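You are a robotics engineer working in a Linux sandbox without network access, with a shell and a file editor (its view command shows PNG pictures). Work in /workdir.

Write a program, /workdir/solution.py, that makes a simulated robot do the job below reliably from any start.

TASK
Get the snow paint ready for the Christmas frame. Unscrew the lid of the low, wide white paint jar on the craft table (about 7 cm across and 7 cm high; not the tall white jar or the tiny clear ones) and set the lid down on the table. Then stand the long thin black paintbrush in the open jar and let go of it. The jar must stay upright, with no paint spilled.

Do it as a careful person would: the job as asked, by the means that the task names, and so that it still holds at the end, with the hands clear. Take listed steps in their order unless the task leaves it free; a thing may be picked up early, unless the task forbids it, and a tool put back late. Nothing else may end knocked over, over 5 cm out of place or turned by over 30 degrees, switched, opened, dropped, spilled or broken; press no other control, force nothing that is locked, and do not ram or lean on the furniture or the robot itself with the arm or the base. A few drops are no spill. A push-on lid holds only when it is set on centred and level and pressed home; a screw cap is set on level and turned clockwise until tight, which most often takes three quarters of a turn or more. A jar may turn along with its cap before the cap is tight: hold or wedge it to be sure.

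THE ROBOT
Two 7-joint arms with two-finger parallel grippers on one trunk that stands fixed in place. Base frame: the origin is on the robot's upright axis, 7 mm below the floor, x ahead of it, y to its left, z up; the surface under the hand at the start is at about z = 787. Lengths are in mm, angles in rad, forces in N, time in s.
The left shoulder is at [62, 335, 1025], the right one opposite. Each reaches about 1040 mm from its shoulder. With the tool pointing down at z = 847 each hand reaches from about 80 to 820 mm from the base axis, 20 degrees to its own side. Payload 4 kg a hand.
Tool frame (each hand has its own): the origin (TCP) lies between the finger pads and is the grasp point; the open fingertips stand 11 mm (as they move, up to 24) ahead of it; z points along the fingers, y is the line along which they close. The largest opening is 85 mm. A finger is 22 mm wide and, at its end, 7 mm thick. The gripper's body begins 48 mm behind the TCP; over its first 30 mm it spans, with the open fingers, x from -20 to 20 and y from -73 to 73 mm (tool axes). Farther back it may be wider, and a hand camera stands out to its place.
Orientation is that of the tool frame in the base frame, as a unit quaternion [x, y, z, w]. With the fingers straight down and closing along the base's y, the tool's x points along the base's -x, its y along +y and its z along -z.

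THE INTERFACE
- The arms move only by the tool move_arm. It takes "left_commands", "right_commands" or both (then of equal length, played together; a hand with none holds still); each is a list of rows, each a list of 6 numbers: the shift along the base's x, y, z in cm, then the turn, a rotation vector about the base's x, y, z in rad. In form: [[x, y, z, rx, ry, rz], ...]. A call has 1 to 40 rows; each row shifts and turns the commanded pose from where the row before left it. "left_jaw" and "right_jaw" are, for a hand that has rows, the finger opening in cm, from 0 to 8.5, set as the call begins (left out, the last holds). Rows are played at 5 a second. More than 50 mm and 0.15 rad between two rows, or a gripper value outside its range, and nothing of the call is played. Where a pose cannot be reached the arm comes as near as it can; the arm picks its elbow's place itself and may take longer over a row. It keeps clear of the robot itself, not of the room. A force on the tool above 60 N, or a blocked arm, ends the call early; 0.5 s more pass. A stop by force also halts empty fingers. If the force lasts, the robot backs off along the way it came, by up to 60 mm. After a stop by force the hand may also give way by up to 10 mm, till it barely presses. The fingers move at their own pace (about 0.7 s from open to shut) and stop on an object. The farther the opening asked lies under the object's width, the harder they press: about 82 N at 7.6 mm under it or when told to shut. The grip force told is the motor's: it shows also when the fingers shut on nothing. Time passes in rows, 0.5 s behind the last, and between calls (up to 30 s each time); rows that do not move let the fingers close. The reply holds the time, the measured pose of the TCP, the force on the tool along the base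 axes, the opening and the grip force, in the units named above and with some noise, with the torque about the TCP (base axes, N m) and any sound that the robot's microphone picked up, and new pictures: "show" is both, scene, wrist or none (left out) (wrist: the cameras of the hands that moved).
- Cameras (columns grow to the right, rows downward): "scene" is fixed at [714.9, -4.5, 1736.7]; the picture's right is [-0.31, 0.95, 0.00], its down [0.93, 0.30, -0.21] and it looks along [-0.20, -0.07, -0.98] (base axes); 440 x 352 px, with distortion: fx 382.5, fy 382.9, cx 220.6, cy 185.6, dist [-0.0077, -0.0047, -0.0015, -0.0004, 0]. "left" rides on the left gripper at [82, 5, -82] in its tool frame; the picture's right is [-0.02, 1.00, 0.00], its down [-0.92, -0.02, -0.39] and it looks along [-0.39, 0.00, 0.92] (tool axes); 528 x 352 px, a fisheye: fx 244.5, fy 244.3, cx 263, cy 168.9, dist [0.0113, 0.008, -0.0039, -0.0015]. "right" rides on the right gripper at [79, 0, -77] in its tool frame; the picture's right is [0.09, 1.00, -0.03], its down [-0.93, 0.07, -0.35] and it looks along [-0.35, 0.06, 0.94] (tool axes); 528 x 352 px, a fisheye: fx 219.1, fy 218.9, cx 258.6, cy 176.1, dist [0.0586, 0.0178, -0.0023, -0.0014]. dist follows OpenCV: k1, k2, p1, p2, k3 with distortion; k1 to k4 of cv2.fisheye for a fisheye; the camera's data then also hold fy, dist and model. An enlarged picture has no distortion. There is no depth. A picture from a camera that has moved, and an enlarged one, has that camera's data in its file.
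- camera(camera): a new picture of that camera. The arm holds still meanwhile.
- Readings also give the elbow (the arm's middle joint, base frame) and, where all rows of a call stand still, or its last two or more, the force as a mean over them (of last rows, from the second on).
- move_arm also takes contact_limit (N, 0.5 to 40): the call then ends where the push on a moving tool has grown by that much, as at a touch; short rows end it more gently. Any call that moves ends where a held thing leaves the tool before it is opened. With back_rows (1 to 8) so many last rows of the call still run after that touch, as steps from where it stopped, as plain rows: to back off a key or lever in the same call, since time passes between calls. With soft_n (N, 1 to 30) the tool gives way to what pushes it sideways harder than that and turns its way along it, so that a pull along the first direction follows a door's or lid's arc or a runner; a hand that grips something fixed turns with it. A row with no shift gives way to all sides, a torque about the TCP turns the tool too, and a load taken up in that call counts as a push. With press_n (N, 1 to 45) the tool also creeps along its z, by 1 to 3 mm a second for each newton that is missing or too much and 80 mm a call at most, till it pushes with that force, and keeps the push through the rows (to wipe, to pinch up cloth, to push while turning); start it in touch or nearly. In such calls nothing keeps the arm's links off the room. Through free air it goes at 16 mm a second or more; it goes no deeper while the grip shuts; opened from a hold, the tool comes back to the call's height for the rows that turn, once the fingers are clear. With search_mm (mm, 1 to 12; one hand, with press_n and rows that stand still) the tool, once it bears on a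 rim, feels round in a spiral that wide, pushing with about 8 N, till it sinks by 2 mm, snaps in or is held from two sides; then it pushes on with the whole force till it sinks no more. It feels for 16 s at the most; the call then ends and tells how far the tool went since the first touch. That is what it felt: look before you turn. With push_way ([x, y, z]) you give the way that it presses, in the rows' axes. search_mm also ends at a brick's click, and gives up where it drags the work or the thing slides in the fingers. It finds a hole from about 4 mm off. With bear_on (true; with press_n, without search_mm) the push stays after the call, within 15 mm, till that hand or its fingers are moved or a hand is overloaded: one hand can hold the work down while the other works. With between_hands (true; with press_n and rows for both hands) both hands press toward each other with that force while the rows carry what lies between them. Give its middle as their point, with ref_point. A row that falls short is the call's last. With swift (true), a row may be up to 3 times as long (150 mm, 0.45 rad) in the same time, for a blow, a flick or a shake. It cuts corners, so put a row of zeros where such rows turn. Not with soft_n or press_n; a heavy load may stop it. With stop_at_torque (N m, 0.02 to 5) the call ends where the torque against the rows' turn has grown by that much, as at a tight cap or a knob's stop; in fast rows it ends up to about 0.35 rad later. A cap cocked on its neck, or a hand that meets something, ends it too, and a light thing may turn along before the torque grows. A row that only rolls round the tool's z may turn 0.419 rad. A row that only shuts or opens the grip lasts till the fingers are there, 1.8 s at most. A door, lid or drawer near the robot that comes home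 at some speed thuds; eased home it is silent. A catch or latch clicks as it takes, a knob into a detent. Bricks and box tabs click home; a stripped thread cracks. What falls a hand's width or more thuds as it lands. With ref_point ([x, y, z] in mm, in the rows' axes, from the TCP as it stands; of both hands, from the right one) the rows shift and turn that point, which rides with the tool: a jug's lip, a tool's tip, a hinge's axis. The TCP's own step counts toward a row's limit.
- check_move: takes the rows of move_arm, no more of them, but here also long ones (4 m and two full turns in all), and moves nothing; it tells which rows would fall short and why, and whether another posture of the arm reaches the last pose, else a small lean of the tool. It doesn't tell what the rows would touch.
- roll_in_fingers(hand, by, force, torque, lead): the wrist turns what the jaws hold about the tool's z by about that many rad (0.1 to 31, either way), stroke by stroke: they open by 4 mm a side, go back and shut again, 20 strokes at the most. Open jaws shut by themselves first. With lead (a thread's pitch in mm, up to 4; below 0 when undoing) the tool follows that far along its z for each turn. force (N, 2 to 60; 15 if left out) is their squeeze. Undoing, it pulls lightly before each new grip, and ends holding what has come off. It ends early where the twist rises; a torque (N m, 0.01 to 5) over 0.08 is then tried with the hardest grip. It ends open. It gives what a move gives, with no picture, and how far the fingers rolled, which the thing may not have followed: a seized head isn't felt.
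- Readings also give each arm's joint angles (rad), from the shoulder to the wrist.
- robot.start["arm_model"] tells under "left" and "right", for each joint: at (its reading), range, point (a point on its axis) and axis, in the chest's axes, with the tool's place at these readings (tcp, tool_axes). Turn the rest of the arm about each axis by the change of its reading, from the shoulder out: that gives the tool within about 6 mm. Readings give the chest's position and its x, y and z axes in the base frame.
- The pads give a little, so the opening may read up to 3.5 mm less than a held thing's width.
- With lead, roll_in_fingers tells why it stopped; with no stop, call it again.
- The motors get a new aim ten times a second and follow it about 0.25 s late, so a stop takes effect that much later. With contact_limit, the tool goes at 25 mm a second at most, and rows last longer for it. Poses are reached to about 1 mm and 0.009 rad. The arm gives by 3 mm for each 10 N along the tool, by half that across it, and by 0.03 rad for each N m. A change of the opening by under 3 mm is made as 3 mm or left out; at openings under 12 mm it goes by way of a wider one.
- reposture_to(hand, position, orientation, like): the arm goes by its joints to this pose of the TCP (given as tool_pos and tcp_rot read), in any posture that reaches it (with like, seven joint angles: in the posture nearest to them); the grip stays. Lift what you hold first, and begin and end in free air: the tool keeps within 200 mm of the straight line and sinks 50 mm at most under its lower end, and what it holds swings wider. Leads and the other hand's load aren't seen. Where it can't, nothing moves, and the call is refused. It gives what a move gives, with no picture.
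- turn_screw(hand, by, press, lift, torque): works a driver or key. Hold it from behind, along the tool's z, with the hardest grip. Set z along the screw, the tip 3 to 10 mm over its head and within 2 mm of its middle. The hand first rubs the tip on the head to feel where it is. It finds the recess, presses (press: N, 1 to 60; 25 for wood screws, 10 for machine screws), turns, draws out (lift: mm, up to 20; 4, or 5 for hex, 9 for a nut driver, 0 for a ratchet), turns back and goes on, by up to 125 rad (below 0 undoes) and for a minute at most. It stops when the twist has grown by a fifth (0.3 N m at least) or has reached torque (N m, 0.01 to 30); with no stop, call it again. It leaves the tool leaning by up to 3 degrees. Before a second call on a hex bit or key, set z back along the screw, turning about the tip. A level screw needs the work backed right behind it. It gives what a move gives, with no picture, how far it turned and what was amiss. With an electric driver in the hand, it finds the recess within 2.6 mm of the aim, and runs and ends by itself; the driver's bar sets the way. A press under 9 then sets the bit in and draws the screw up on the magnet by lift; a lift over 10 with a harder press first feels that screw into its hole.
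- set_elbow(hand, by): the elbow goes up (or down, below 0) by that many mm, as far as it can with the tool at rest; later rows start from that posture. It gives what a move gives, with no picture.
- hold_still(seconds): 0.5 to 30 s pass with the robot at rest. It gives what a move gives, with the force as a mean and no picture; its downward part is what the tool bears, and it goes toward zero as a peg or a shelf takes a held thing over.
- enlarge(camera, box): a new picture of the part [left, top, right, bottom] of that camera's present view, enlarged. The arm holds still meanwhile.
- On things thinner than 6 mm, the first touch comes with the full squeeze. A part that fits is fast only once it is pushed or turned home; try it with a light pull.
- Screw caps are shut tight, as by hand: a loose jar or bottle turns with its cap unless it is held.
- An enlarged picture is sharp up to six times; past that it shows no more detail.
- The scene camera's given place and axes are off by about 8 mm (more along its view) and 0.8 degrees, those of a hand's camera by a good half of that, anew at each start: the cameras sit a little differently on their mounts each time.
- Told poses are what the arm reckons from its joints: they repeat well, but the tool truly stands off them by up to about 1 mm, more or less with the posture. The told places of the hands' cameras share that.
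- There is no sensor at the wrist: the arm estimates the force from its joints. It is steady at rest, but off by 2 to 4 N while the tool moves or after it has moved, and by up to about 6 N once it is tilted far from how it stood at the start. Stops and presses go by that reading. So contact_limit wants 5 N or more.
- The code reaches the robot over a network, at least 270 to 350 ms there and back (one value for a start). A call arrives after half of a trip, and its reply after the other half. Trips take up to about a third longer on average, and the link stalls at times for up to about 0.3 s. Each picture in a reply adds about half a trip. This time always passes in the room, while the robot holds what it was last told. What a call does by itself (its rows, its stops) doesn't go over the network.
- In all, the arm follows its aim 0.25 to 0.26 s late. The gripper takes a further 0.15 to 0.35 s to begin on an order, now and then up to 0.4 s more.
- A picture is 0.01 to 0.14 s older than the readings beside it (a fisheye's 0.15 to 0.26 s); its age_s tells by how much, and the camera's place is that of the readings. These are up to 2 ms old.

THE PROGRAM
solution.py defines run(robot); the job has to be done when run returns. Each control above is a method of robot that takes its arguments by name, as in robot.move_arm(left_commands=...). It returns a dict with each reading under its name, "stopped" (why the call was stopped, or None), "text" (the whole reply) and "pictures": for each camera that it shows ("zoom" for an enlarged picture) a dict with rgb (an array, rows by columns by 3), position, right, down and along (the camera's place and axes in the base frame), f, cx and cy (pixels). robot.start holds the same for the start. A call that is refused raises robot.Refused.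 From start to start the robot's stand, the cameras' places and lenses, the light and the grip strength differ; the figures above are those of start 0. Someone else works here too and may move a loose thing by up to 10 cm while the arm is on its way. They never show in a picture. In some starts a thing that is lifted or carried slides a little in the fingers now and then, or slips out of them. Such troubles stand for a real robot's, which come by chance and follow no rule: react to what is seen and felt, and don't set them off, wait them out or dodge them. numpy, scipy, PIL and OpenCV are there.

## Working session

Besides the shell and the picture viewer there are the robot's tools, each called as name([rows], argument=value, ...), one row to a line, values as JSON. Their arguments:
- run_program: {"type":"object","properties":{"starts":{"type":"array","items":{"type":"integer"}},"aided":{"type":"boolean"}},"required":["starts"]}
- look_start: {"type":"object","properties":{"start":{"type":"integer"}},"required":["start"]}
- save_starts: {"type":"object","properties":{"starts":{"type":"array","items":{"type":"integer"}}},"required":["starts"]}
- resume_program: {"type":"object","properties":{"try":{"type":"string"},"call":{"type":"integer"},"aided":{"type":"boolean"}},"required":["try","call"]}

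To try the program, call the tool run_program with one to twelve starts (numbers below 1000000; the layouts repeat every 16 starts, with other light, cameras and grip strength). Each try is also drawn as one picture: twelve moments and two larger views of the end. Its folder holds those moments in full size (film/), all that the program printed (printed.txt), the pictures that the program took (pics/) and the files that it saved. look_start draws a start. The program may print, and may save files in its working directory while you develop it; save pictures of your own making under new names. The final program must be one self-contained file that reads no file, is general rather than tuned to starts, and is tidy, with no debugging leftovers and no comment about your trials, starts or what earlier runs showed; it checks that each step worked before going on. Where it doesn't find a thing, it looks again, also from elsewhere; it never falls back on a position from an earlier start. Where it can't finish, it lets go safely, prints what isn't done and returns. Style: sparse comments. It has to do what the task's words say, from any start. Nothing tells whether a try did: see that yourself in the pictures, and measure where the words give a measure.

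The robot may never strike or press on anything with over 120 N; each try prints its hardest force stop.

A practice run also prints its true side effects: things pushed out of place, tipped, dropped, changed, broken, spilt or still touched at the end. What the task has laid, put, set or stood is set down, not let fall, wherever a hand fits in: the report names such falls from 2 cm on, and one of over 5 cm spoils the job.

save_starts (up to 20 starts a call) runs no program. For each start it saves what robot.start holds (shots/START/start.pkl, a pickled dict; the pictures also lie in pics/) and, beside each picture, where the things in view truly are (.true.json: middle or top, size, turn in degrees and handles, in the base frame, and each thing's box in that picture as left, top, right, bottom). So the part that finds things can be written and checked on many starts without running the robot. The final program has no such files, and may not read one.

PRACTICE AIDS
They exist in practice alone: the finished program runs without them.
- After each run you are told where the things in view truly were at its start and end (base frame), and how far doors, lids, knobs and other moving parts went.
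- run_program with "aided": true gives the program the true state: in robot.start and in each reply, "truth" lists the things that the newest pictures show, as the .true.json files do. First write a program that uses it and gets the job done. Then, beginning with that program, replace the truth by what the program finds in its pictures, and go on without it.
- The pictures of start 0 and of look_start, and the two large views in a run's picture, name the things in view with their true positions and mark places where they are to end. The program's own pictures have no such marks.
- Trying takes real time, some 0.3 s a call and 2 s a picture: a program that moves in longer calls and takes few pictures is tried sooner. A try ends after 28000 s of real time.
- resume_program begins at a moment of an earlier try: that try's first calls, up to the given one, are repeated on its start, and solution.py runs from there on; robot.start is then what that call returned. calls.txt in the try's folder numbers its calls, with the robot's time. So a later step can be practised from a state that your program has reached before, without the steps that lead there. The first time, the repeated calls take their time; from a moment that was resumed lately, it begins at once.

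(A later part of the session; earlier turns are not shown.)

run_program(starts=[1057,2058,3059,4060,5061,6062,7063,8064,9065,10066,11067,12068])

```text
start 1057: the program ran to its end; ended at 197 s after 100 calls; force stops 0; side effects: none; picture: runs/038_start1057/film.png
truly, at the start (base frame, mm): snow paint jar middle [565.0, -51.0, 799.0], turned -100.0 degrees; fine paintbrush middle [749.0, 135.0, 774.0], turned 25.0 degrees; snow paint jar lid middle [565.0, -51.0, 829.0], turned -100.0 degrees; soft dusting brush middle [587.0, -210.0, 776.0], turned -79.0 degrees; flat paintbrush middle [650.0, -226.0, 775.0], turned -88.0 degrees; small sorting dish middle [709.0, -59.0, 784.0], turned -39.0 degrees; clear wrapper middle [685.0, 154.0, 776.0], its own corners [[651.0, 157.0, 771.0], [660.0, 133.0, 771.0], [718.0, 158.0, 771.0], [713.0, 173.0, 771.0]], 72% lying open
truly, at the end (base frame, mm): snow paint jar middle [562.0, -52.0, 799.0], turned -101.0 degrees; fine paintbrush middle [530.0, -44.0, 843.0], turned -14.0 degrees; fox card middle [599.0, 470.0, 771.0], turned -4.0 degrees; clear wrapper middle [685.0, 154.0, 776.0], its own corners [[651.0, 157.0, 771.0], [660.0, 133.0, 771.0], [718.0, 158.0, 771.0], [713.0, 173.0, 771.0]], 72% lying open; frosted paper sprig middle [690.0, 484.0, 771.0], turned 48.0 degrees; paper deer cutout middle [714.0, 466.0, 771.0], turned 26.0 degrees; Christmas frame middle [800.0, 309.0, 785.0], turned -84.0 degrees; paper hat cutout middle [659.0, 560.0, 771.0], turned 104.0 degrees; soft dusting brush middle [587.0, -210.0, 776.0], turned -79.0 degrees; paper leaf middle [738.0, 512.0, 771.0], turned -33.0 degrees; paper baubles cutout middle [711.0, 541.0, 772.0], turned -128.0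 degrees; paper leaf sprig middle [774.0, 479.0, 771.0], turned -66.0 degrees; snow paint jar lid middle [469.0, -113.0, 778.0], turned -52.0 degrees; plywood sledge shape middle [694.0, 575.0, 773.0], turned 72.0 degrees; paper snowball cutout middle [729.0, 554.0, 771.0], turned 14.0 degrees; paper poinsettia middle [697.0, 578.0, 771.0], turned 65.0 degrees
Done: the lid lies on the table and the brush stands in the jar.

start 2058: the program ran to its end; ended at 181 s after 100 calls; force stops 0; side effects: none; picture: runs/038_start2058/film.png
truly, at the start (base frame, mm): snow paint jar middle [660.0, -124.0, 799.0], turned -94.0 degrees; fine paintbrush middle [852.0, 82.0, 773.0], turned 18.0 degrees; snow paint jar lid middle [660.0, -124.0, 829.0], turned -94.0 degrees; soft dusting brush middle [676.0, -314.0, 776.0], turned -71.0 degrees; clear wrapper middle [790.0, 108.0, 776.0], its own corners [[756.0, 115.0, 770.0], [762.0, 90.0, 770.0], [823.0, 108.0, 770.0], [820.0, 123.0, 771.0]], 72% lying open
truly, at the end (base frame, mm): snow paint jar middle [661.0, -126.0, 799.0], turned -94.0 degrees; fine paintbrush middle [630.0, -115.0, 842.0], turned -24.0 degrees; clear wrapper middle [790.0, 108.0, 776.0], its own corners [[756.0, 115.0, 770.0], [762.0, 90.0, 770.0], [823.0, 108.0, 770.0], [820.0, 123.0, 771.0]], 72% lying open; snow paint jar lid middle [549.0, -165.0, 778.0], turned -53.0 degrees; Christmas frame middle [922.0, 248.0, 785.0], turned -91.0 degrees; paste spatula middle [872.0, 23.0, 777.0], turned -151.0 degrees; soft dusting brush middle [676.0, -314.0, 776.0], turned -71.0 degrees; small sorting dish middle [801.0, -104.0, 783.0], turned -109.0 degrees; sponge middle [776.0, -378.0, 786.0]; flat paintbrush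 middle [771.0, -211.0, 775.0], turned -144.0 degrees
Done: the lid lies on the table and the brush stands in the jar.

start 3059: the program ran to its end; ended at 195 s after 102 calls; force stops 0; side effects: none; picture: runs/038_start3059/film.png
truly, at the start (base frame, mm): snow paint jar middle [601.0, -104.0, 813.0], turned -113.0 degrees; fine paintbrush middle [795.0, 68.0, 788.0], turned 17.0 degrees; soft dusting brush middle [592.0, -293.0, 790.0], turned -49.0 degrees; snow paint jar lid middle [601.0, -104.0, 843.0], turned -113.0 degrees; flat paintbrush middle [679.0, -264.0, 789.0], turned -81.0 degrees; small sorting dish middle [764.0, -190.0, 798.0], turned -111.0 degrees; sponge middle [775.0, -370.0, 801.0]
truly, at the end (base frame, mm): snow paint jar middle [598.0, -103.0, 813.0], turned -113.0 degrees; fine paintbrush middle [567.0, -93.0, 856.0], turned -20.0 degrees; fox card middle [699.0, 423.0, 785.0], turned -41.0 degrees; clear wrapper middle [734.0, 95.0, 790.0], its own corners [[700.0, 102.0, 785.0], [706.0, 77.0, 785.0], [767.0, 95.0, 785.0], [764.0, 110.0, 785.0]], 72% lying open; snow paint jar lid middle [424.0, -210.0, 793.0], turned -72.0 degrees; frosted paper sprig middle [782.0, 421.0, 785.0], turned 40.0 degrees; paper deer cutout middle [803.0, 400.0, 786.0], turned 18.0 degrees; soft dusting brush middle [592.0, -293.0, 790.0], turned -49.0 degrees; Christmas frame middle [868.0, 233.0, 799.0], turned -92.0 degrees; paper hat cutout middle [761.0, 500.0, 786.0], turned 96.0 degrees; paper leaf middle [835.0, 415.0, 785.0], turned -134.0 degrees; paper leaf middle [833.0, 442.0, 785.0], turned -41.0 degrees; paper baubles cutout middle [810.0, 475.0, 786.0], turned -136.0 degrees; paper leaf sprig middle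 [865.0, 405.0, 785.0], turned -74.0 degrees; flat paintbrush middle [679.0, -264.0, 789.0], turned -81.0 degrees; paste spatula middle [815.0, 9.0, 792.0], turned -152.0 degrees
Done: the lid lies on the table and the brush stands in the jar.

start 4060: the program ran to its end; ended at 195 s after 100 calls; force stops 0; side effects: none; picture: runs/038_start4060/film.png
truly, at the start (base frame, mm): snow paint jar middle [613.0, -146.0, 800.0], turned -111.0 degrees; fine paintbrush middle [803.0, 17.0, 775.0], turned 18.0 degrees; snow paint jar lid middle [613.0, -146.0, 830.0], turned -111.0 degrees; clear wrapper middle [741.0, 43.0, 777.0], its own corners [[707.0, 50.0, 772.0], [713.0, 25.0, 772.0], [774.0, 43.0, 772.0], [771.0, 58.0, 772.0]], 72% lying open; soft dusting brush middle [665.0, -386.0, 777.0], turned -89.0 degrees; fox card middle [718.0, 381.0, 773.0], turned -7.0 degrees; flat paintbrush middle [716.0, -286.0, 776.0], turned -55.0 degrees; frosted paper sprig middle [785.0, 369.0, 772.0], turned 41.0 degrees; paper deer cutout middle [807.0, 349.0, 773.0], turned 19.0 degrees; small sorting dish middle [722.0, -167.0, 784.0], turned -67.0 degrees; paste spatula middle [823.0, -42.0, 779.0], turned -151.0 degrees; Christmas frame middle [873.0, 183.0, 786.0], turned -91.0 degrees
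truly, at the end (base frame, mm): snow paint jar middle [612.0, -147.0, 800.0], turned -111.0 degrees; fine paintbrush middle [581.0, -136.0, 844.0], turned -24.0 degrees; fox card middle [718.0, 381.0, 773.0], turned -7.0 degrees; clear wrapper middle [741.0, 43.0, 777.0], its own corners [[707.0, 50.0, 772.0], [713.0, 25.0, 772.0], [774.0, 43.0, 772.0], [771.0, 58.0, 772.0]], 72% lying open; snow paint jar lid middle [503.0, -187.0, 780.0], turned -67.0 degrees; frosted paper sprig middle [785.0, 369.0, 772.0], turned 41.0 degrees; paper deer cutout middle [807.0, 349.0, 773.0], turned 19.0 degrees; Christmas frame middle [873.0, 183.0, 786.0], turned -91.0 degrees; paper hat cutout middle [764.0, 449.0, 773.0], turned 97.0 degrees; paper baubles cutout middle [813.0, 424.0, 773.0], turned -135.0 degrees; soft dusting brush middle [665.0, -386.0, 777.0], turned -89.0 degrees; paper poinsettia middle [803.0, 463.0, 772.0], turned 58.0 degrees; paste spatula middle [823.0, -42.0, 779.0], turned -151.0 degrees; flat paintbrush middle [716.0, -286.0, 776.0], turned -55.0 degrees; foam tape roll middle [793.0, 528.0, 776.0], turned -95.0 degrees; small sorting dish middle [722.0, -167.0, 784.0], turned -67.0 degrees
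Done: the lid lies on the table and the brush stands in the jar.

start 5061: the program ran to its end; ended at 192 s after 100 calls; force stops 0; side effects: none; picture: runs/038_start5061/film.png
truly, at the start (base frame, mm): snow paint jar middle [577.0, -66.0, 806.0], turned -89.0 degrees; fine paintbrush middle [774.0, 149.0, 781.0], turned 24.0 degrees; snow paint jar lid middle [577.0, -66.0, 836.0], turned -89.0 degrees; soft dusting brush middle [616.0, -233.0, 783.0], turned -75.0 degrees; flat paintbrush middle [683.0, -212.0, 782.0], turned -88.0 degrees
truly, at the end (base frame, mm): snow paint jar middle [577.0, -67.0, 806.0], turned -88.0 degrees; fine paintbrush middle [545.0, -59.0, 849.0], turned -15.0 degrees; clear wrapper middle [710.0, 169.0, 783.0], its own corners [[676.0, 172.0, 778.0], [684.0, 148.0, 778.0], [742.0, 172.0, 778.0], [738.0, 187.0, 778.0]], 72% lying open; fox card middle [680.0, 496.0, 778.0], turned 172.0 degrees; frosted paper sprig middle [721.0, 498.0, 778.0], turned 46.0 degrees; paper deer cutout middle [745.0, 480.0, 779.0], turned 24.0 degrees; Christmas frame middle [828.0, 321.0, 792.0], turned -85.0 degrees; snow paint jar lid middle [477.0, -124.0, 786.0], turned -47.0 degrees; soft dusting brush middle [616.0, -233.0, 783.0], turned -75.0 degrees; paper leaf middle [775.0, 499.0, 778.0], turned -128.0 degrees; paper hat cutout middle [692.0, 575.0, 779.0], turned 102.0 degrees; paste spatula middle [800.0, 92.0, 785.0], turned -146.0 degrees; paper leaf middle [770.0, 525.0, 779.0], turned -34.0 degrees; paper baubles cutout middle [743.0, 555.0, 779.0], turned -130.0 degrees; paper leaf sprig middle [805.0, 492.0, 778.0], turned -67.0 degrees; plywood sledge shape middle [727.0, 590.0, 780.0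], turned 71.0 degrees
Done: the lid lies on the table and the brush stands in the jar.

start 6062: the program ran to its end; ended at 178 s after 101 calls; force stops 0; side effects: none; picture: runs/038_start6062/film.png
truly, at the start (base frame, mm): snow paint jar middle [621.0, -170.0, 804.0], turned -88.0 degrees; fine paintbrush middle [803.0, 22.0, 779.0], turned 19.0 degrees; snow paint jar lid middle [621.0, -170.0, 834.0], turned -88.0 degrees; soft dusting brush middle [624.0, -372.0, 781.0], turned -88.0 degrees; flat paintbrush middle [714.0, -349.0, 780.0], turned -97.0 degrees; small sorting dish middle [821.0, -237.0, 788.0], turned -79.0 degrees
truly, at the end (base frame, mm): snow paint jar middle [620.0, -170.0, 804.0], turned -87.0 degrees; fine paintbrush middle [591.0, -157.0, 848.0], turned -27.0 degrees; clear wrapper middle [741.0, 47.0, 781.0], its own corners [[707.0, 53.0, 776.0], [713.0, 29.0, 776.0], [774.0, 48.0, 776.0], [770.0, 63.0, 776.0]], 72% lying open; snow paint jar lid middle [510.0, -209.0, 784.0], turned -44.0 degrees; fox card middle [736.0, 403.0, 776.0], turned 102.0 degrees; frosted paper sprig middle [779.0, 374.0, 776.0], turned 42.0 degrees; paper deer cutout middle [801.0, 354.0, 777.0], turned 20.0 degrees; Christmas frame middle [871.0, 189.0, 790.0], turned -90.0 degrees; soft dusting brush middle [624.0, -372.0, 781.0], turned -88.0 degrees; paper hat cutout middle [756.0, 453.0, 777.0], turned 98.0 degrees; paper leaf middle [830.0, 397.0, 777.0], turned -39.0 degrees; paste spatula middle [824.0, -36.0, 783.0], turned -150.0 degrees; paper baubles cutout middle [805.0, 429.0, 777.0], turned -134.0 degrees; paper leaf sprig middle [862.0, 361.0, 776.0], turned -72.0 degrees; plywood sledge shape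 middle [792.0, 465.0, 778.0], turned 66.0 degrees; snow flake jar lid middle [882.0, 372.0, 782.0], turned -152.0 degrees
Done: the lid lies on the table and the brush stands in the jar.

start 7063: the program ran to its end; ended at 185 s after 100 calls; force stops 0; side effects: none; picture: runs/038_start7063/film.png
truly, at the start (base frame, mm): snow paint jar middle [574.0, -53.0, 815.0], turned -81.0 degrees; fine paintbrush middle [762.0, 177.0, 790.0], turned 25.0 degrees; snow paint jar lid middle [574.0, -53.0, 845.0], turned -81.0 degrees; soft dusting brush middle [644.0, -252.0, 792.0], turned -89.0 degrees; flat paintbrush middle [675.0, -146.0, 792.0], turned -74.0 degrees; clear wrapper middle [698.0, 196.0, 792.0], its own corners [[664.0, 199.0, 787.0], [672.0, 175.0, 787.0], [730.0, 200.0, 787.0], [726.0, 215.0, 788.0]], 72% lying open
truly, at the end (base frame, mm): snow paint jar middle [574.0, -52.0, 815.0], turned -81.0 degrees; fine paintbrush middle [541.0, -46.0, 859.0], turned -15.0 degrees; clear wrapper middle [698.0, 196.0, 792.0], its own corners [[664.0, 199.0, 787.0], [672.0, 175.0, 787.0], [730.0, 200.0, 787.0], [726.0, 215.0, 788.0]], 72% lying open; Christmas frame middle [812.0, 351.0, 801.0], turned -84.0 degrees; paper deer cutout middle [725.0, 508.0, 788.0], turned 26.0 degrees; fox card middle [673.0, 548.0, 788.0], turned -35.0 degrees; frosted paper sprig middle [702.0, 525.0, 787.0], turned 48.0 degrees; snow paint jar lid middle [472.0, -114.0, 795.0], turned -47.0 degrees; paste spatula middle [790.0, 121.0, 794.0], turned -145.0 degrees; soft dusting brush middle [644.0, -252.0, 792.0], turned -89.0 degrees; paper hat cutout middle [670.0, 601.0, 788.0], turned 104.0 degrees; paper leaf middle [750.0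, 553.0, 788.0], turned -33.0 degrees; paper leaf sprig middle [786.0, 521.0, 787.0], turned -66.0 degrees; paper baubles cutout middle [722.0, 583.0, 788.0], turned -128.0 degrees; snow flake jar lid middle [804.0, 534.0, 794.0], turned -146.0 degrees; plywood sledge shape middle [705.0, 617.0, 790.0], turned 72.0 degrees
Done: the lid lies on the table and the brush stands in the jar.

start 8064: the program ran to its end; ended at 190 s after 100 calls; force stops 0; side effects: none; picture: runs/038_start8064/film.png
truly, at the start (base frame, mm): snow paint jar middle [584.0, -137.0, 816.0], turned -105.0 degrees; fine paintbrush middle [786.0, 32.0, 791.0], turned 17.0 degrees; snow paint jar lid middle [584.0, -137.0, 846.0], turned -105.0 degrees; clear wrapper middle [725.0, 60.0, 793.0], its own corners [[691.0, 67.0, 788.0], [696.0, 42.0, 788.0], [757.0, 59.0, 788.0], [755.0, 74.0, 788.0]], 72% lying open; soft dusting brush middle [599.0, -309.0, 793.0], turned -94.0 degrees
truly, at the end (base frame, mm): snow paint jar middle [583.0, -138.0, 816.0], turned -109.0 degrees; fine paintbrush middle [552.0, -127.0, 859.0], turned -22.0 degrees; fox card middle [697.0, 350.0, 788.0], turned -83.0 degrees; clear wrapper middle [725.0, 60.0, 793.0], its own corners [[691.0, 67.0, 788.0], [696.0, 42.0, 788.0], [757.0, 59.0, 788.0], [755.0, 74.0, 788.0]], 72% lying open; snow paint jar lid middle [475.0, -182.0, 795.0], turned -65.0 degrees; soft dusting brush middle [599.0, -309.0, 793.0], turned -94.0 degrees; Christmas frame middle [859.0, 198.0, 802.0], turned -92.0 degrees; flat paintbrush middle [672.0, -322.0, 792.0], turned -87.0 degrees; paste spatula middle [805.0, -27.0, 795.0], turned -152.0 degrees; small sorting dish middle [715.0, -163.0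, 800.0], turned -78.0 degrees; sponge middle [761.0, -400.0, 804.0]
Done: the lid lies on the table and the brush stands in the jar.

start 9065: the program ran to its end; ended at 185 s after 100 calls; force stops 0; side effects: none; picture: runs/038_start9065/film.png
truly, at the start (base frame, mm): snow paint jar middle [640.0, -107.0, 800.0], turned -77.0 degrees; fine paintbrush middle [793.0, 138.0, 775.0], turned 29.0 degrees; snow paint jar lid middle [640.0, -107.0, 830.0], turned -77.0 degrees; clear wrapper middle [727.0, 153.0, 777.0], its own corners [[693.0, 154.0, 772.0], [703.0, 130.0, 772.0], [759.0, 159.0, 772.0], [754.0, 173.0, 772.0]], 72% lying open
truly, at the end (base frame, mm): snow paint jar middle [640.0, -108.0, 800.0], turned -78.0 degrees; fine paintbrush middle [610.0, -96.0, 843.0], turned -22.0 degrees; clear wrapper middle [727.0, 153.0, 777.0], its own corners [[693.0, 154.0, 772.0], [703.0, 130.0, 772.0], [759.0, 159.0, 772.0], [754.0, 173.0, 772.0]], 72% lying open; Christmas frame middle [832.0, 315.0, 786.0], turned -80.0 degrees; paste spatula middle [823.0, 84.0, 779.0], turned -141.0 degrees; snow paint jar lid middle [531.0, -151.0, 779.0], turned -37.0 degrees; soft dusting brush middle [715.0, -279.0, 777.0], turned -77.0 degrees; holly leaf middle [965.0, 140.0, 774.0], turned -84.0 degrees; snow flake jar middle [996.0, 287.0, 791.0], turned -84.0 degrees; flat paintbrush middle [752.0, -227.0, 776.0], turned -75.0 degrees; small pine cone middle [981.0, 108.0, 781.0], turned -84.0 degrees; craft glue tube middle [967.0, 76.0, 781.0], turned 96.0 degrees; small sorting dish middle [848.0, -75.0, 785.0], turned -113.0 degrees; holly leaf middle [1021.0, 317.0, 773.0], turned -84.0 degrees; wooden stirring stick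 middle [1009.0, 129.0, 774.0], turned -139.0 degrees; tiny green paper rosebud middle [1033.0, 309.0, 776.0], turned -86.0 degrees
Done: the lid lies on the table and the brush stands in the jar.

start 10066: the program ran to its end; ended at 184 s after 100 calls; force stops 0; side effects: none; picture: runs/038_start10066/film.png
truly, at the start (base frame, mm): snow paint jar middle [545.0, -193.0, 803.0], turned -97.0 degrees; fine paintbrush middle [755.0, -8.0, 778.0], turned 17.0 degrees; clear wrapper middle [693.0, 20.0, 780.0], its own corners [[660.0, 27.0, 775.0], [665.0, 2.0, 775.0], [726.0, 19.0, 775.0], [723.0, 34.0, 775.0]], 72% lying open; snow paint jar lid middle [545.0, -193.0, 833.0], turned -97.0 degrees; soft dusting brush middle [543.0, -357.0, 780.0], turned -73.0 degrees; paste spatula middle [774.0, -67.0, 782.0], turned -152.0 degrees; flat paintbrush middle [630.0, -348.0, 779.0], turned -87.0 degrees; Christmas frame middle [828.0, 158.0, 789.0], turned -92.0 degrees; fox card middle [681.0, 330.0, 775.0], turned 117.0 degrees
truly, at the end (base frame, mm): snow paint jar middle [545.0, -193.0, 803.0], turned -97.0 degrees; fine paintbrush middle [515.0, -180.0, 846.0], turned -26.0 degrees; fox card middle [681.0, 330.0, 775.0], turned 117.0 degrees; snow paint jar lid middle [429.0, -225.0, 783.0], turned -56.0 degrees; clear wrapper middle [693.0, 20.0, 780.0], its own corners [[660.0, 27.0, 775.0], [665.0, 2.0, 775.0], [726.0, 19.0, 775.0], [723.0, 34.0, 775.0]], 72% lying open; soft dusting brush middle [543.0, -357.0, 780.0], turned -73.0 degrees; frosted paper sprig middle [742.0, 346.0, 775.0], turned 40.0 degrees; paper deer cutout middle [763.0, 325.0, 776.0], turned 18.0 degrees; flat paintbrush middle [630.0,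 -348.0, 779.0], turned -87.0 degrees; Christmas frame middle [828.0, 158.0, 789.0], turned -92.0 degrees; paper hat cutout middle [721.0, 425.0, 776.0], turned 96.0 degrees; paste spatula middle [774.0, -67.0, 782.0], turned -152.0 degrees; paper leaf middle [793.0, 367.0, 775.0], turned -41.0 degrees; paper baubles cutout middle [770.0, 400.0, 776.0], turned -136.0 degrees; paper leaf sprig middle [825.0, 329.0, 775.0], turned -74.0 degrees; plywood sledge shape middle [758.0, 436.0, 777.0], turned 64.0 degrees
Done: the lid lies on the table and the brush stands in the jar.

start 11067: the program ran to its end; ended at 226 s after 130 calls; force stops 0; side effects: none; picture: runs/038_start11067/film.png
truly, at the start (base frame, mm): snow paint jar middle [585.0, -64.0, 809.0], turned -90.0 degrees; fine paintbrush middle [752.0, 160.0, 784.0], turned 26.0 degrees; snow paint jar lid middle [585.0, -64.0, 839.0], turned -90.0 degrees; soft dusting brush middle [611.0, -225.0, 786.0], turned -55.0 degrees; flat paintbrush middle [665.0, -216.0, 785.0], turned -58.0 degrees; clear wrapper middle [688.0, 178.0, 786.0], its own corners [[654.0, 181.0, 781.0], [662.0, 157.0, 781.0], [720.0, 183.0, 781.0], [715.0, 197.0, 781.0]], 72% lying open; paste spatula middle [780.0, 105.0, 788.0], turned -144.0 degrees; small sorting dish middle [750.0, -98.0, 794.0], turned -125.0 degrees
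truly, at the end (base frame, mm): snow paint jar middle [585.0, -65.0, 809.0], turned -90.0 degrees; fine paintbrush middle [553.0, -57.0, 852.0], turned -15.0 degrees; clear wrapper middle [688.0, 178.0, 786.0], its own corners [[654.0, 181.0, 781.0], [662.0, 157.0, 781.0], [720.0, 183.0, 781.0], [715.0, 197.0, 781.0]], 72% lying open; Christmas frame middle [800.0, 335.0, 795.0], turned -83.0 degrees; snow paint jar lid middle [483.0, -123.0, 789.0], turned -49.0 degrees; paste spatula middle [780.0, 105.0, 788.0], turned -144.0 degrees; soft dusting brush middle [611.0, -225.0, 786.0], turned -55.0 degrees; flat paintbrush middle [665.0, -216.0, 785.0], turned -58.0 degrees; holly leaf middle [925.0, 153.0, 783.0], turned -87.0 degrees; snow flake jar middle [963.0, 299.0, 801.0], turned -87.0 degrees; sponge middle [796.0, -308.0, 797.0]; small pine cone middle [939.0, 120.0, 790.0], turned -87.0 degrees; small sorting dish middle [750.0, -98.0, 794.0], turned -125.0 degrees; craft glue tube middle [923.0, 89.0, 790.0], turned 94.0 degrees; holly leaf middle [990.0, 328.0, 783.0], turned -87.0 degrees
Done: the lid lies on the table and the brush stands in the jar.

start 12068: the program ran to its end; ended at 192 s after 100 calls; force stops 0; side effects: none; picture: runs/038_start12068/film.png
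truly, at the start (base frame, mm): snow paint jar middle [613.0, -130.0, 817.0], turned -94.0 degrees; fine paintbrush middle [803.0, 42.0, 792.0], turned 22.0 degrees; snow paint jar lid middle [613.0, -130.0, 847.0], turned -94.0 degrees; soft dusting brush middle [622.0, -334.0, 794.0], turned -51.0 degrees; clear wrapper middle [740.0, 63.0, 794.0], its own corners [[706.0, 68.0, 789.0], [713.0, 44.0, 789.0], [773.0, 66.0, 789.0], [769.0, 81.0, 789.0]], 72% lying open; flat paintbrush middle [667.0, -277.0, 793.0], turned -54.0 degrees
truly, at the end (base frame, mm): snow paint jar middle [612.0, -131.0, 817.0], turned -95.0 degrees; fine paintbrush middle [581.0, -120.0, 861.0], turned -23.0 degrees; fox card middle [718.0, 353.0, 789.0], turned -100.0 degrees; paper leaf middle [785.0, 355.0, 789.0], turned 100.0 degrees; clear wrapper middle [740.0, 63.0, 794.0], its own corners [[706.0, 68.0, 789.0], [713.0, 44.0, 789.0], [773.0, 66.0, 789.0], [769.0, 81.0, 789.0]], 72% lying open; frosted paper sprig middle [761.0, 392.0, 789.0], turned 45.0 degrees; paper deer cutout middle [784.0, 374.0, 790.0], turned 23.0 degrees; snow paint jar lid middle [503.0, -173.0, 797.0], turned -58.0 degrees; Christmas frame middle [862.0, 212.0, 803.0], turned -87.0 degrees; paper hat cutout middle [734.0, 470.0, 790.0], turned 101.0 degrees; paper leaf middle [811.0, 418.0, 789.0], turned -36.0 degrees; paper baubles cutout middle [784.0, 449.0, 790.0], turned -131.0 degrees; soft dusting brush middle [622.0, -334.0, 794.0], turned -51.0 degrees; paper leaf sprig middle [845.0, 383.0, 789.0], turned -69.0 degrees; plywood sledge shape middle [769.0, 484.0, 791.0], turned 69.0 degrees; paper poinsettia middle [772.0, 487.0, 789.0], turned 62.0 degrees
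Done: the lid lies on the table and the brush stands in the jar.
```

```bash
cd /workdir && sed -n '88,130p' runs/038_start11067/calls.txt | cut -c1-200; ls runs/038_start11067/pics | tr '\n' ' '; cat runs/038_start11067/printed.txt
```

```text
88 168.0 s move_arm
89 168.3 s camera
90 168.9 s camera
91 169.5 s camera
92 175.6 s camera
93 176.1 s enlarge
94 177.2 s check_move
95 180.3 s move_arm
96 180.6 s camera
97 181.1 s enlarge
98 183.1 s move_arm
99 183.6 s camera
100 186.2 s move_arm
101 188.1 s move_arm
102 190.8 s move_arm
103 191.8 s move_arm
104 192.2 s camera
105 194.8 s move_arm
106 196.6 s move_arm
107 200.4 s move_arm
108 200.7 s camera
109 201.2 s enlarge
110 201.8 s camera
111 202.2 s enlarge
112 203.0 s camera
113 203.5 s enlarge
114 207.9 s move_arm
115 210.6 s move_arm
116 211.0 s camera
117 211.5 s enlarge
118 212.0 s camera
119 212.6 s enlarge
120 214.5 s move_arm
121 216.2 s move_arm
122 218.5 s move_arm
123 218.8 s camera
124 219.4 s enlarge
125 219.9 s camera
126 220.5 s enlarge
127 221.3 s camera
128 221.8 s enlarge
129 222.3 s camera
130 226.0 s move_arm
000_left.json 000_left.png 000_right.json 000_right.png 000_scene.json 000_scene.png 001_scene.json 001_scene.png 002_left.json 002_left.png 003_right.json 003_right.png 010_left.json 010_left.png 011_right.json 011_right.png 012_left.json 012_left.png 013_zoom.json 013_zoom.png 014_right.json 014_right.png 015_zoom.json 015_zoom.png 020_left.json 020_left.png 021_zoom.json 021_zoom.png 023_right.json 023_right.png 024_zoom.json 024_zoom.png 027_left.json 027_left.png 028_right.json 028_right.png 029_zoom.json 029_zoom.png 067_left.json 067_left.png 068_right.json 068_right.png 069_left.json 069_left.png 070_zoom.json 070_zoom.png 071_right.json 071_right.png 072_zoom.json 072_zoom.png 077_left.json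 077_left.png 078_zoom.json 078_zoom.png 079_right.json 079_right.png 080_zoom.json 080_zoom.png 083_left.json 083_left.png 084_right.json 084_right.png 085_zoom.json 085_zoom.png 098_left.json 098_left.png 099_right.json 099_right.png 110_scene.json 110_scene.png 111_left.json 111_left.png 112_right.json 112_right.png 113_scene.json 113_scene.png 114_zoom.json 114_zoom.png 117_right.json 117_right.png 118_zoom.json 118_zoom.png 120_right.json 120_right.png 126_right.json 126_right.png 131_left.json 131_left.png 132_zoom.json 132_zoom.png 133_right.json 133_right.png 134_zoom.json 134_zoom.png 135_left.json 135_left.png 136_zoom.json 136_zoom.png 140_left.json 140_left.png 141_zoom.json 141_zoom.png 142_right.json 142_right.png 143_zoom.json 143_zoom.png 147_left.json 147_left.png 148_zoom.json 148_zoom.png 150_right.json 150_right.png 151_zoom.json 151_zoom.png 152_left.json 152_left.png 153_zoom.json 153_zoom.png 154_right.json 154_right.png Done: the lid lies on the table and the brush stands in the jar.
```

View /workdir/runs/038_start3059/film.png

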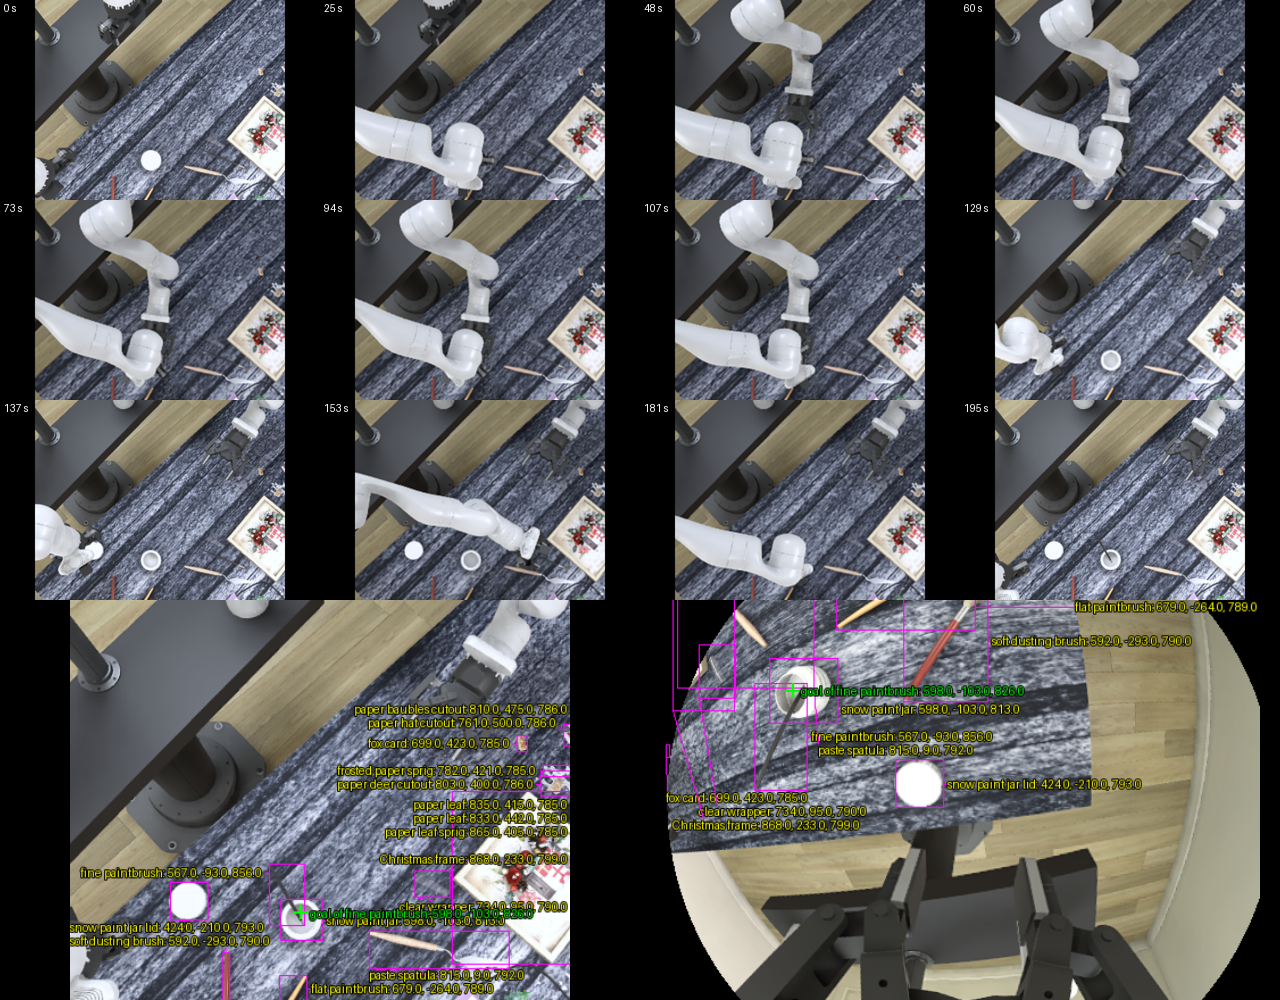

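```bash
cd /workdir && sed -n '55,90p' runs/038_start11067/calls.txt | cut -c1-200; python3 - <<'E'
from PIL import Image, ImageDraw
import glob
d='runs/038_start11067/pics/'
fs=sorted(glob.glob(d+'*.png'))
print([f.split('/')[-1] for f in fs][15:])
E
cat dev/pv.py
```

```text
55 115.1 s enlarge
56 115.6 s camera
57 116.1 s enlarge
58 117.6 s move_arm
59 118.7 s move_arm
60 120.7 s move_arm
61 121.1 s camera
62 121.6 s enlarge
63 122.1 s camera
64 122.6 s enlarge
65 127.3 s move_arm
66 127.6 s camera
67 128.1 s camera
68 128.7 s enlarge
69 130.6 s move_arm
70 132.3 s move_arm
71 134.4 s move_arm
72 136.5 s move_arm
73 138.7 s move_arm
74 140.4 s move_arm
75 141.8 s move_arm
76 144.8 s move_arm
77 146.5 s move_arm
78 147.9 s move_arm
79 148.3 s camera
80 148.9 s camera
81 151.0 s move_arm
82 152.8 s move_arm
83 155.5 s move_arm
84 157.5 s move_arm
85 160.7 s move_arm
86 163.6 s move_arm
87 165.3 s move_arm
88 168.0 s move_arm
89 168.3 s camera
90 168.9 s camera
['024_zoom.png', '027_left.png', '028_right.png', '029_zoom.png', '067_left.png', '068_right.png', '069_left.png', '070_zoom.png', '071_right.png', '072_zoom.png', '077_left.png', '078_zoom.png', '079_right.png', '080_zoom.png', '083_left.png', '084_right.png', '085_zoom.png', '098_left.png', '099_right.png', '110_scene.png', '111_left.png', '112_right.png', '113_scene.png', '114_zoom.png', '117_right.png', '118_zoom.png', '120_right.png', '126_right.png', '131_left.png', '132_zoom.png', '133_right.png', '134_zoom.png', '135_left.png', '136_zoom.png', '140_left.png', '141_zoom.png', '142_right.png', '143_zoom.png', '147_left.png', '148_zoom.png', '150_right.png', '151_zoom.png', '152_left.png', '153_zoom.png', '154_right.png']
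import pickle,sys,numpy as np,cv2
def load(run):
    f=open(f'/workdir/runs/{run}/pics.pkl','rb'); L=[]
    while True:
        try: L.append(pickle.load(f))
        except EOFError: return L
if __name__=='__main__':
    out=[]
    for a in sys.argv[1:]:
        run,ns=a.split(':'); L=load(run)
        for n in ns.split(','):
            im=np.asarray([p for p in L if p['n']==int(n)][0]['pic']['rgb']).astype(np.uint8)
            out.append(cv2.resize(im,(int(400*im.shape[1]/im.shape[0]),400)))
    cv2.imwrite('/workdir/v/pv.png',np.hstack(out)[...,::-1])
```

```bash
cd /workdir && sed -n '20,56p' runs/038_start11067/calls.txt | cut -c1-200 | tr '\n' ';'; python3 - <<'E'
from PIL import Image, ImageDraw
import glob
d='runs/038_start11067/pics/'
ns=['027_left','028_right','067_left','068_right','070_zoom','072_zoom','078_zoom','083_left','098_left']
W,H=528,352
im=Image.new('RGB',(3*W,3*H))
for i,n in enumerate(ns):
    p=Image.open(d+n+'.png').convert('RGB'); p.thumbnail((W,H)); ImageDraw.Draw(p).text((4,4),n,fill=(255,255,0)); im.paste(p,(i%3*W,i//3*H))
im.save('v/m.png')
E
```

```text
20 46.4 s enlarge;21 51.2 s move_arm;22 51.5 s camera;23 52.1 s camera;24 52.6 s enlarge;25 54.6 s move_arm;26 56.2 s move_arm;27 58.3 s move_arm;28 60.4 s move_arm;29 62.0 s move_arm;30 65.1 s move_arm;31 66.8 s move_arm;32 68.0 s move_arm;33 71.7 s move_arm;34 75.4 s move_arm;35 77.1 s move_arm;36 78.3 s move_arm;37 82.0 s move_arm;38 85.9 s move_arm;39 87.5 s move_arm;40 88.8 s move_arm;41 91.2 s move_arm;42 92.6 s move_arm;43 94.3 s move_arm;44 97.7 s move_arm;45 101.2 s move_arm;46 103.3 s move_arm;47 105.4 s move_arm;48 106.8 s move_arm;49 108.7 s move_arm;50 110.7 s move_arm;51 112.2 s move_arm;52 112.5 s camera;53 113.0 s camera;54 114.6 s camera;55 115.1 s enlarge;56 115.6 s camera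;
```

View /workdir/v/m.png

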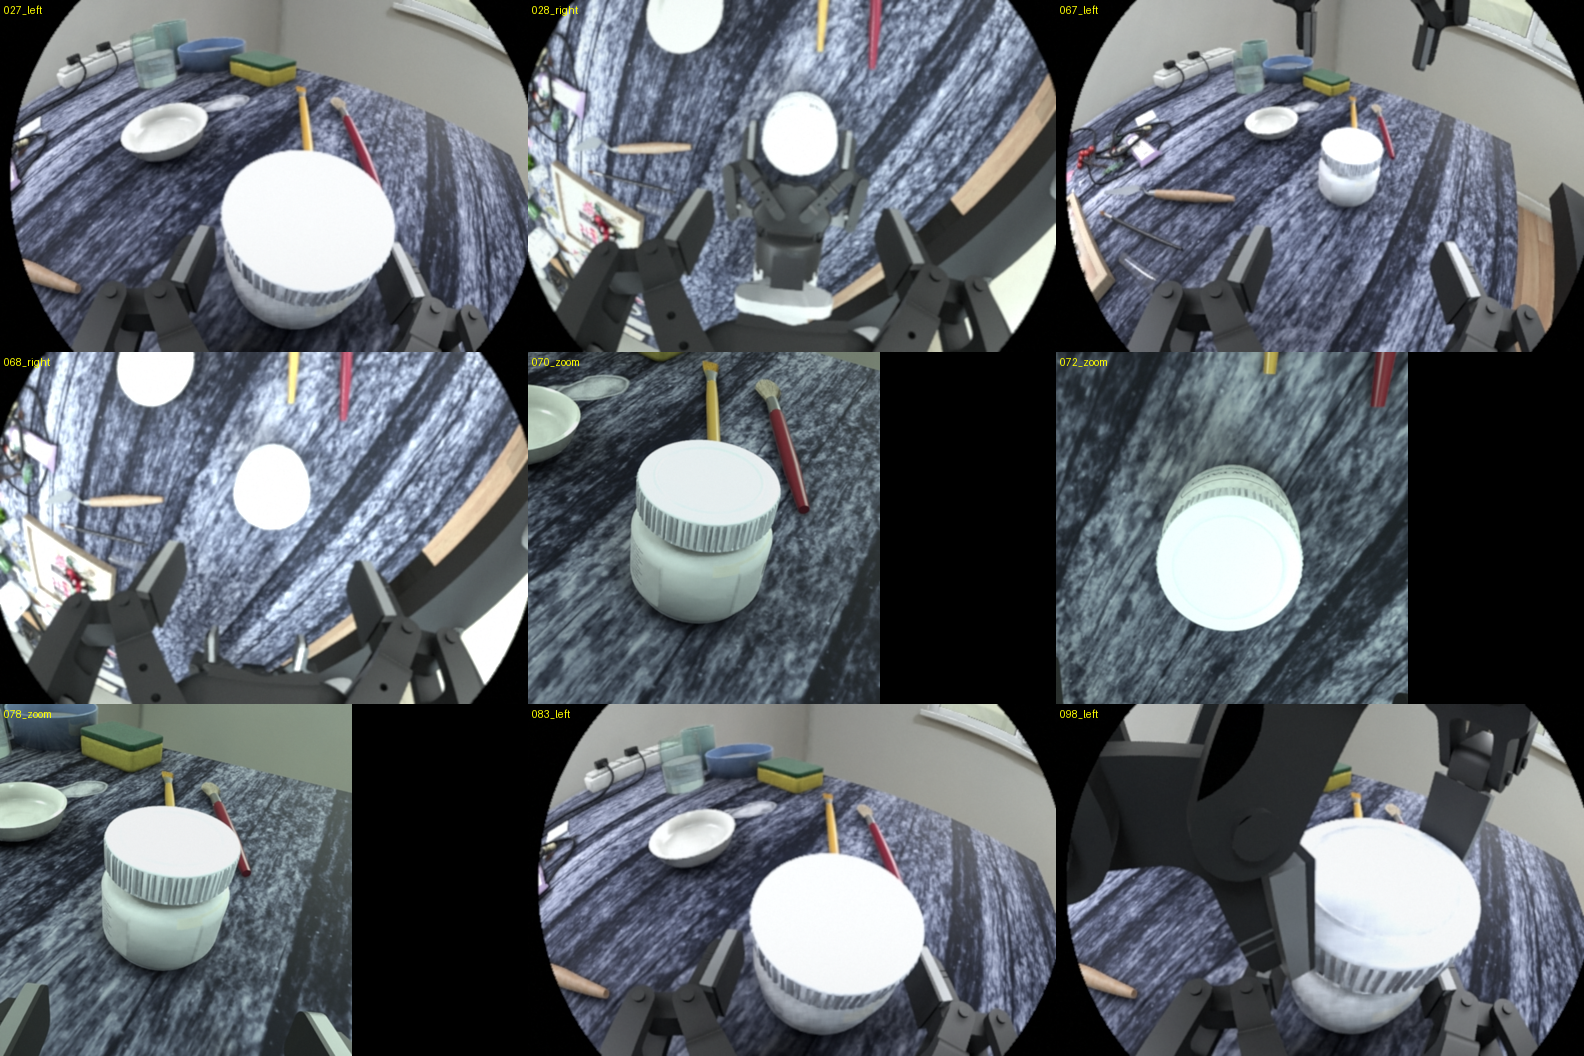

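```bash
cd /workdir && cp solution.py /tmp/final_v38.py && cat > solution.py <<'E'
def run(robot):
    s = robot.start
    print({k: s[k] for k in s if k.endswith(("tool_pos", "opening", "force", "moment")) or k in ("time", "stopped")})
E
```

```text
(no output)
```

resume_program(try="038_start11067", call=39)

```text
start 11067: the program ran to its end; ended at 88 s after 0 calls; force stops 0; side effects: gel jar is still touched; gel jar/cap is still touched; picture: runs/039_start11067/film.png
truly, at the start (base frame, mm): snow paint jar middle [585.0, -64.0, 809.0], turned -90.0 degrees; fine paintbrush middle [752.0, 160.0, 784.0], turned 26.0 degrees; snow paint jar lid middle [585.0, -64.0, 839.0], turned -90.0 degrees; soft dusting brush middle [611.0, -225.0, 786.0], turned -55.0 degrees; flat paintbrush middle [665.0, -216.0, 785.0], turned -58.0 degrees; clear wrapper middle [688.0, 178.0, 786.0], its own corners [[654.0, 181.0, 781.0], [662.0, 157.0, 781.0], [720.0, 183.0, 781.0], [715.0, 197.0, 781.0]], 72% lying open; paste spatula middle [780.0, 105.0, 788.0], turned -144.0 degrees; small sorting dish middle [750.0, -98.0, 794.0], turned -125.0 degrees
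truly, at the end (base frame, mm): snow paint jar middle [585.0, -65.0, 809.0], turned -90.0 degrees; fine paintbrush middle [752.0, 160.0, 784.0], turned 26.0 degrees; snow paint jar lid middle [585.0, -65.0, 842.0], turned 150.0 degrees; small sorting dish middle [750.0, -98.0, 794.0], turned -125.0 degrees; soft dusting brush middle [611.0, -225.0, 786.0], turned -55.0 degrees; flat paintbrush middle [665.0, -216.0, 785.0], turned -58.0 degrees; paste spatula middle [780.0, 105.0, 788.0], turned -144.0 degrees; clear wrapper middle [688.0, 178.0, 786.0], its own corners [[654.0, 181.0, 781.0], [662.0, 157.0, 781.0], [720.0, 183.0, 781.0], [715.0, 197.0, 781.0]], 72% lying open; sponge middle [796.0, -308.0, 797.0]; brush water jar middle [930.0, -191.0, 827.0], turned -87.0 degrees; craft glue tube middle [923.0, 89.0, 790.0], turned 94.0 degrees; small pine cone middle [939.0, 120.0, 790.0], turned -87.0 degrees; pine needle pick middle [964.0, 62.0, 783.0], turned -29.0 degrees; holly leaf middle [925.0, 153.0, 783.0], turned -87.0 degrees; green word label middle [961.0, 112.0, 782.0], turned 43.0 degrees; sponge water bowl middle [920.0, -310.0, 802.0], turned -87.0 degrees
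{'stopped': None, 'time': 87.5, 'left_tool_pos': [581.2, -58.4, 811.5], 'left_contact_force': [0.8, -0.2, -0.5], 'left_mean force': [1.22, -0.7, -0.67], 'left_moment': [0.12, -0.01, 0.07], 'left_opening': 67.1, 'left_grasp_force': 68.2, 'right_tool_pos': [584.7, -64.7, 866.0], 'right_contact_force': [-1.5, 0.3, 3.0], 'right_mean force': [-1.23, 0.34, 1.3], 'right_moment': [-0.27, -0.17, -0.06], 'right_opening': 62.7, 'right_grasp_force': 56.7}
```

resume_program(try="038_start11067", call=40)

```text
start 11067: the program ran to its end; ended at 89 s after 0 calls; force stops 0; side effects: gel jar is still touched; gel jar/cap is still touched; picture: runs/040_start11067/film.png
truly, at the start (base frame, mm): snow paint jar middle [585.0, -64.0, 809.0], turned -90.0 degrees; fine paintbrush middle [752.0, 160.0, 784.0], turned 26.0 degrees; snow paint jar lid middle [585.0, -64.0, 839.0], turned -90.0 degrees; soft dusting brush middle [611.0, -225.0, 786.0], turned -55.0 degrees; flat paintbrush middle [665.0, -216.0, 785.0], turned -58.0 degrees; clear wrapper middle [688.0, 178.0, 786.0], its own corners [[654.0, 181.0, 781.0], [662.0, 157.0, 781.0], [720.0, 183.0, 781.0], [715.0, 197.0, 781.0]], 72% lying open; paste spatula middle [780.0, 105.0, 788.0], turned -144.0 degrees; small sorting dish middle [750.0, -98.0, 794.0], turned -125.0 degrees
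truly, at the end (base frame, mm): snow paint jar middle [585.0, -66.0, 812.0], turned -91.0 degrees; fine paintbrush middle [752.0, 160.0, 784.0], turned 26.0 degrees; snow paint jar lid middle [585.0, -65.0, 845.0], turned 150.0 degrees; small sorting dish middle [750.0, -98.0, 794.0], turned -125.0 degrees; soft dusting brush middle [611.0, -225.0, 786.0], turned -55.0 degrees; flat paintbrush middle [665.0, -216.0, 785.0], turned -58.0 degrees; paste spatula middle [780.0, 105.0, 788.0], turned -144.0 degrees; clear wrapper middle [688.0, 178.0, 786.0], its own corners [[654.0, 181.0, 781.0], [662.0, 157.0, 781.0], [720.0, 183.0, 781.0], [715.0, 197.0, 781.0]], 72% lying open; sponge middle [796.0, -308.0, 797.0]; brush water jar middle [930.0, -191.0, 827.0], turned -87.0 degrees; craft glue tube middle [923.0, 89.0, 790.0], turned 94.0 degrees; small pine cone middle [939.0, 120.0, 790.0], turned -87.0 degrees; pine needle pick middle [964.0, 62.0, 783.0], turned -29.0 degrees; holly leaf middle [925.0, 153.0, 783.0], turned -87.0 degrees; green word label middle [961.0, 112.0, 782.0], turned 43.0 degrees; sponge water bowl middle [920.0, -310.0, 802.0], turned -87.0 degrees
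{'stopped': None, 'time': 88.8, 'left_tool_pos': [581.2, -59.5, 814.3], 'left_contact_force': [-0.7, 0.3, 1.3], 'left_moment': [-0.17, -0.07, 0.02], 'left_opening': 67.1, 'left_grasp_force': 68.3, 'right_tool_pos': [584.8, -65.5, 868.9], 'right_contact_force': [-0.3, 0.1, -6.7], 'right_moment': [-0.09, -0.41, -0.05], 'right_opening': 62.7, 'right_grasp_force': 56.0}
```

resume_program(try="038_start11067", call=43)

```text
start 11067: the program ran to its end; ended at 94 s after 0 calls; force stops 0; side effects: gel jar is still touched; gel jar/cap is still touched; picture: runs/041_start11067/film.png
truly, at the start (base frame, mm): snow paint jar middle [585.0, -64.0, 809.0], turned -90.0 degrees; fine paintbrush middle [752.0, 160.0, 784.0], turned 26.0 degrees; snow paint jar lid middle [585.0, -64.0, 839.0], turned -90.0 degrees; soft dusting brush middle [611.0, -225.0, 786.0], turned -55.0 degrees; flat paintbrush middle [665.0, -216.0, 785.0], turned -58.0 degrees; clear wrapper middle [688.0, 178.0, 786.0], its own corners [[654.0, 181.0, 781.0], [662.0, 157.0, 781.0], [720.0, 183.0, 781.0], [715.0, 197.0, 781.0]], 72% lying open; paste spatula middle [780.0, 105.0, 788.0], turned -144.0 degrees; small sorting dish middle [750.0, -98.0, 794.0], turned -125.0 degrees
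truly, at the end (base frame, mm): snow paint jar middle [585.0, -64.0, 809.0], turned -90.0 degrees; fine paintbrush middle [752.0, 160.0, 784.0], turned 26.0 degrees; snow paint jar lid middle [585.0, -64.0, 842.0], turned 150.0 degrees; small sorting dish middle [750.0, -98.0, 794.0], turned -125.0 degrees; soft dusting brush middle [611.0, -225.0, 786.0], turned -55.0 degrees; flat paintbrush middle [665.0, -216.0, 785.0], turned -58.0 degrees; paste spatula middle [780.0, 105.0, 788.0], turned -144.0 degrees; clear wrapper middle [688.0, 178.0, 786.0], its own corners [[654.0, 181.0, 781.0], [662.0, 157.0, 781.0], [720.0, 183.0, 781.0], [715.0, 197.0, 781.0]], 72% lying open; sponge middle [796.0, -308.0, 797.0]; brush water jar middle [930.0, -191.0, 827.0], turned -87.0 degrees; craft glue tube middle [923.0, 89.0, 790.0], turned 94.0 degrees; small pine cone middle [939.0, 120.0, 790.0], turned -87.0 degrees; pine needle pick middle [964.0, 62.0, 783.0], turned -29.0 degrees; holly leaf middle [925.0, 153.0, 783.0], turned -87.0 degrees; green word label middle [961.0, 112.0, 782.0], turned 43.0 degrees; sponge water bowl middle [920.0, -310.0, 802.0], turned -87.0 degrees
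{'stopped': None, 'time': 94.3, 'left_tool_pos': [581.3, -59.0, 816.6], 'left_contact_force': [-0.3, -0.4, -1.2], 'left_mean force': [-0.03, -0.39, -1.24], 'left_moment': [-0.23, -0.11, 0.12], 'left_opening': 67.1, 'left_grasp_force': 67.1, 'right_tool_pos': [584.5, -64.8, 866.1], 'right_contact_force': [-1.2, 0.3, -0.6], 'right_mean force': [-1.37, 0.29, -0.7], 'right_moment': [0.14, -0.37, 0.06], 'right_opening': 62.7, 'right_grasp_force': 54.6}
```

resume_program(try="038_start11067", call=45)

```text
start 11067: the program ran to its end; ended at 101 s after 0 calls; force stops 0; side effects: gel jar is still touched; gel jar/cap is still touched; picture: runs/042_start11067/film.png
truly, at the start (base frame, mm): snow paint jar middle [585.0, -64.0, 809.0], turned -90.0 degrees; fine paintbrush middle [752.0, 160.0, 784.0], turned 26.0 degrees; snow paint jar lid middle [585.0, -64.0, 839.0], turned -90.0 degrees; soft dusting brush middle [611.0, -225.0, 786.0], turned -55.0 degrees; flat paintbrush middle [665.0, -216.0, 785.0], turned -58.0 degrees; clear wrapper middle [688.0, 178.0, 786.0], its own corners [[654.0, 181.0, 781.0], [662.0, 157.0, 781.0], [720.0, 183.0, 781.0], [715.0, 197.0, 781.0]], 72% lying open; paste spatula middle [780.0, 105.0, 788.0], turned -144.0 degrees; small sorting dish middle [750.0, -98.0, 794.0], turned -125.0 degrees
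truly, at the end (base frame, mm): snow paint jar middle [585.0, -64.0, 809.0], turned -90.0 degrees; fine paintbrush middle [752.0, 160.0, 784.0], turned 26.0 degrees; snow paint jar lid middle [585.0, -64.0, 843.0], turned -130.0 degrees; small sorting dish middle [750.0, -98.0, 794.0], turned -125.0 degrees; soft dusting brush middle [611.0, -225.0, 786.0], turned -55.0 degrees; flat paintbrush middle [665.0, -216.0, 785.0], turned -58.0 degrees; paste spatula middle [780.0, 105.0, 788.0], turned -144.0 degrees; clear wrapper middle [688.0, 178.0, 786.0], its own corners [[654.0, 181.0, 781.0], [662.0, 157.0, 781.0], [720.0, 183.0, 781.0], [715.0, 197.0, 781.0]], 72% lying open; sponge middle [796.0, -308.0, 797.0]; brush water jar middle [930.0, -191.0, 827.0], turned -87.0 degrees; craft glue tube middle [923.0, 89.0, 790.0], turned 94.0 degrees; small pine cone middle [939.0, 120.0, 790.0], turned -87.0 degrees; pine needle pick middle [964.0, 62.0, 783.0], turned -29.0 degrees; holly leaf middle [925.0, 153.0, 783.0], turned -87.0 degrees; green word label middle [961.0, 112.0, 782.0], turned 43.0 degrees; sponge water bowl middle [920.0, -310.0, 802.0], turned -87.0 degrees
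{'stopped': None, 'time': 101.2, 'left_tool_pos': [581.5, -58.8, 816.5], 'left_contact_force': [1.8, -0.5, 0.0], 'left_moment': [-0.03, 0.07, -0.04], 'left_opening': 67.1, 'left_grasp_force': 67.2, 'right_tool_pos': [584.8, -63.9, 870.6], 'right_contact_force': [-1.1, -0.3, 5.9], 'right_moment': [0.08, -0.07, -0.21], 'right_opening': 55.2, 'right_grasp_force': 1.2}
```

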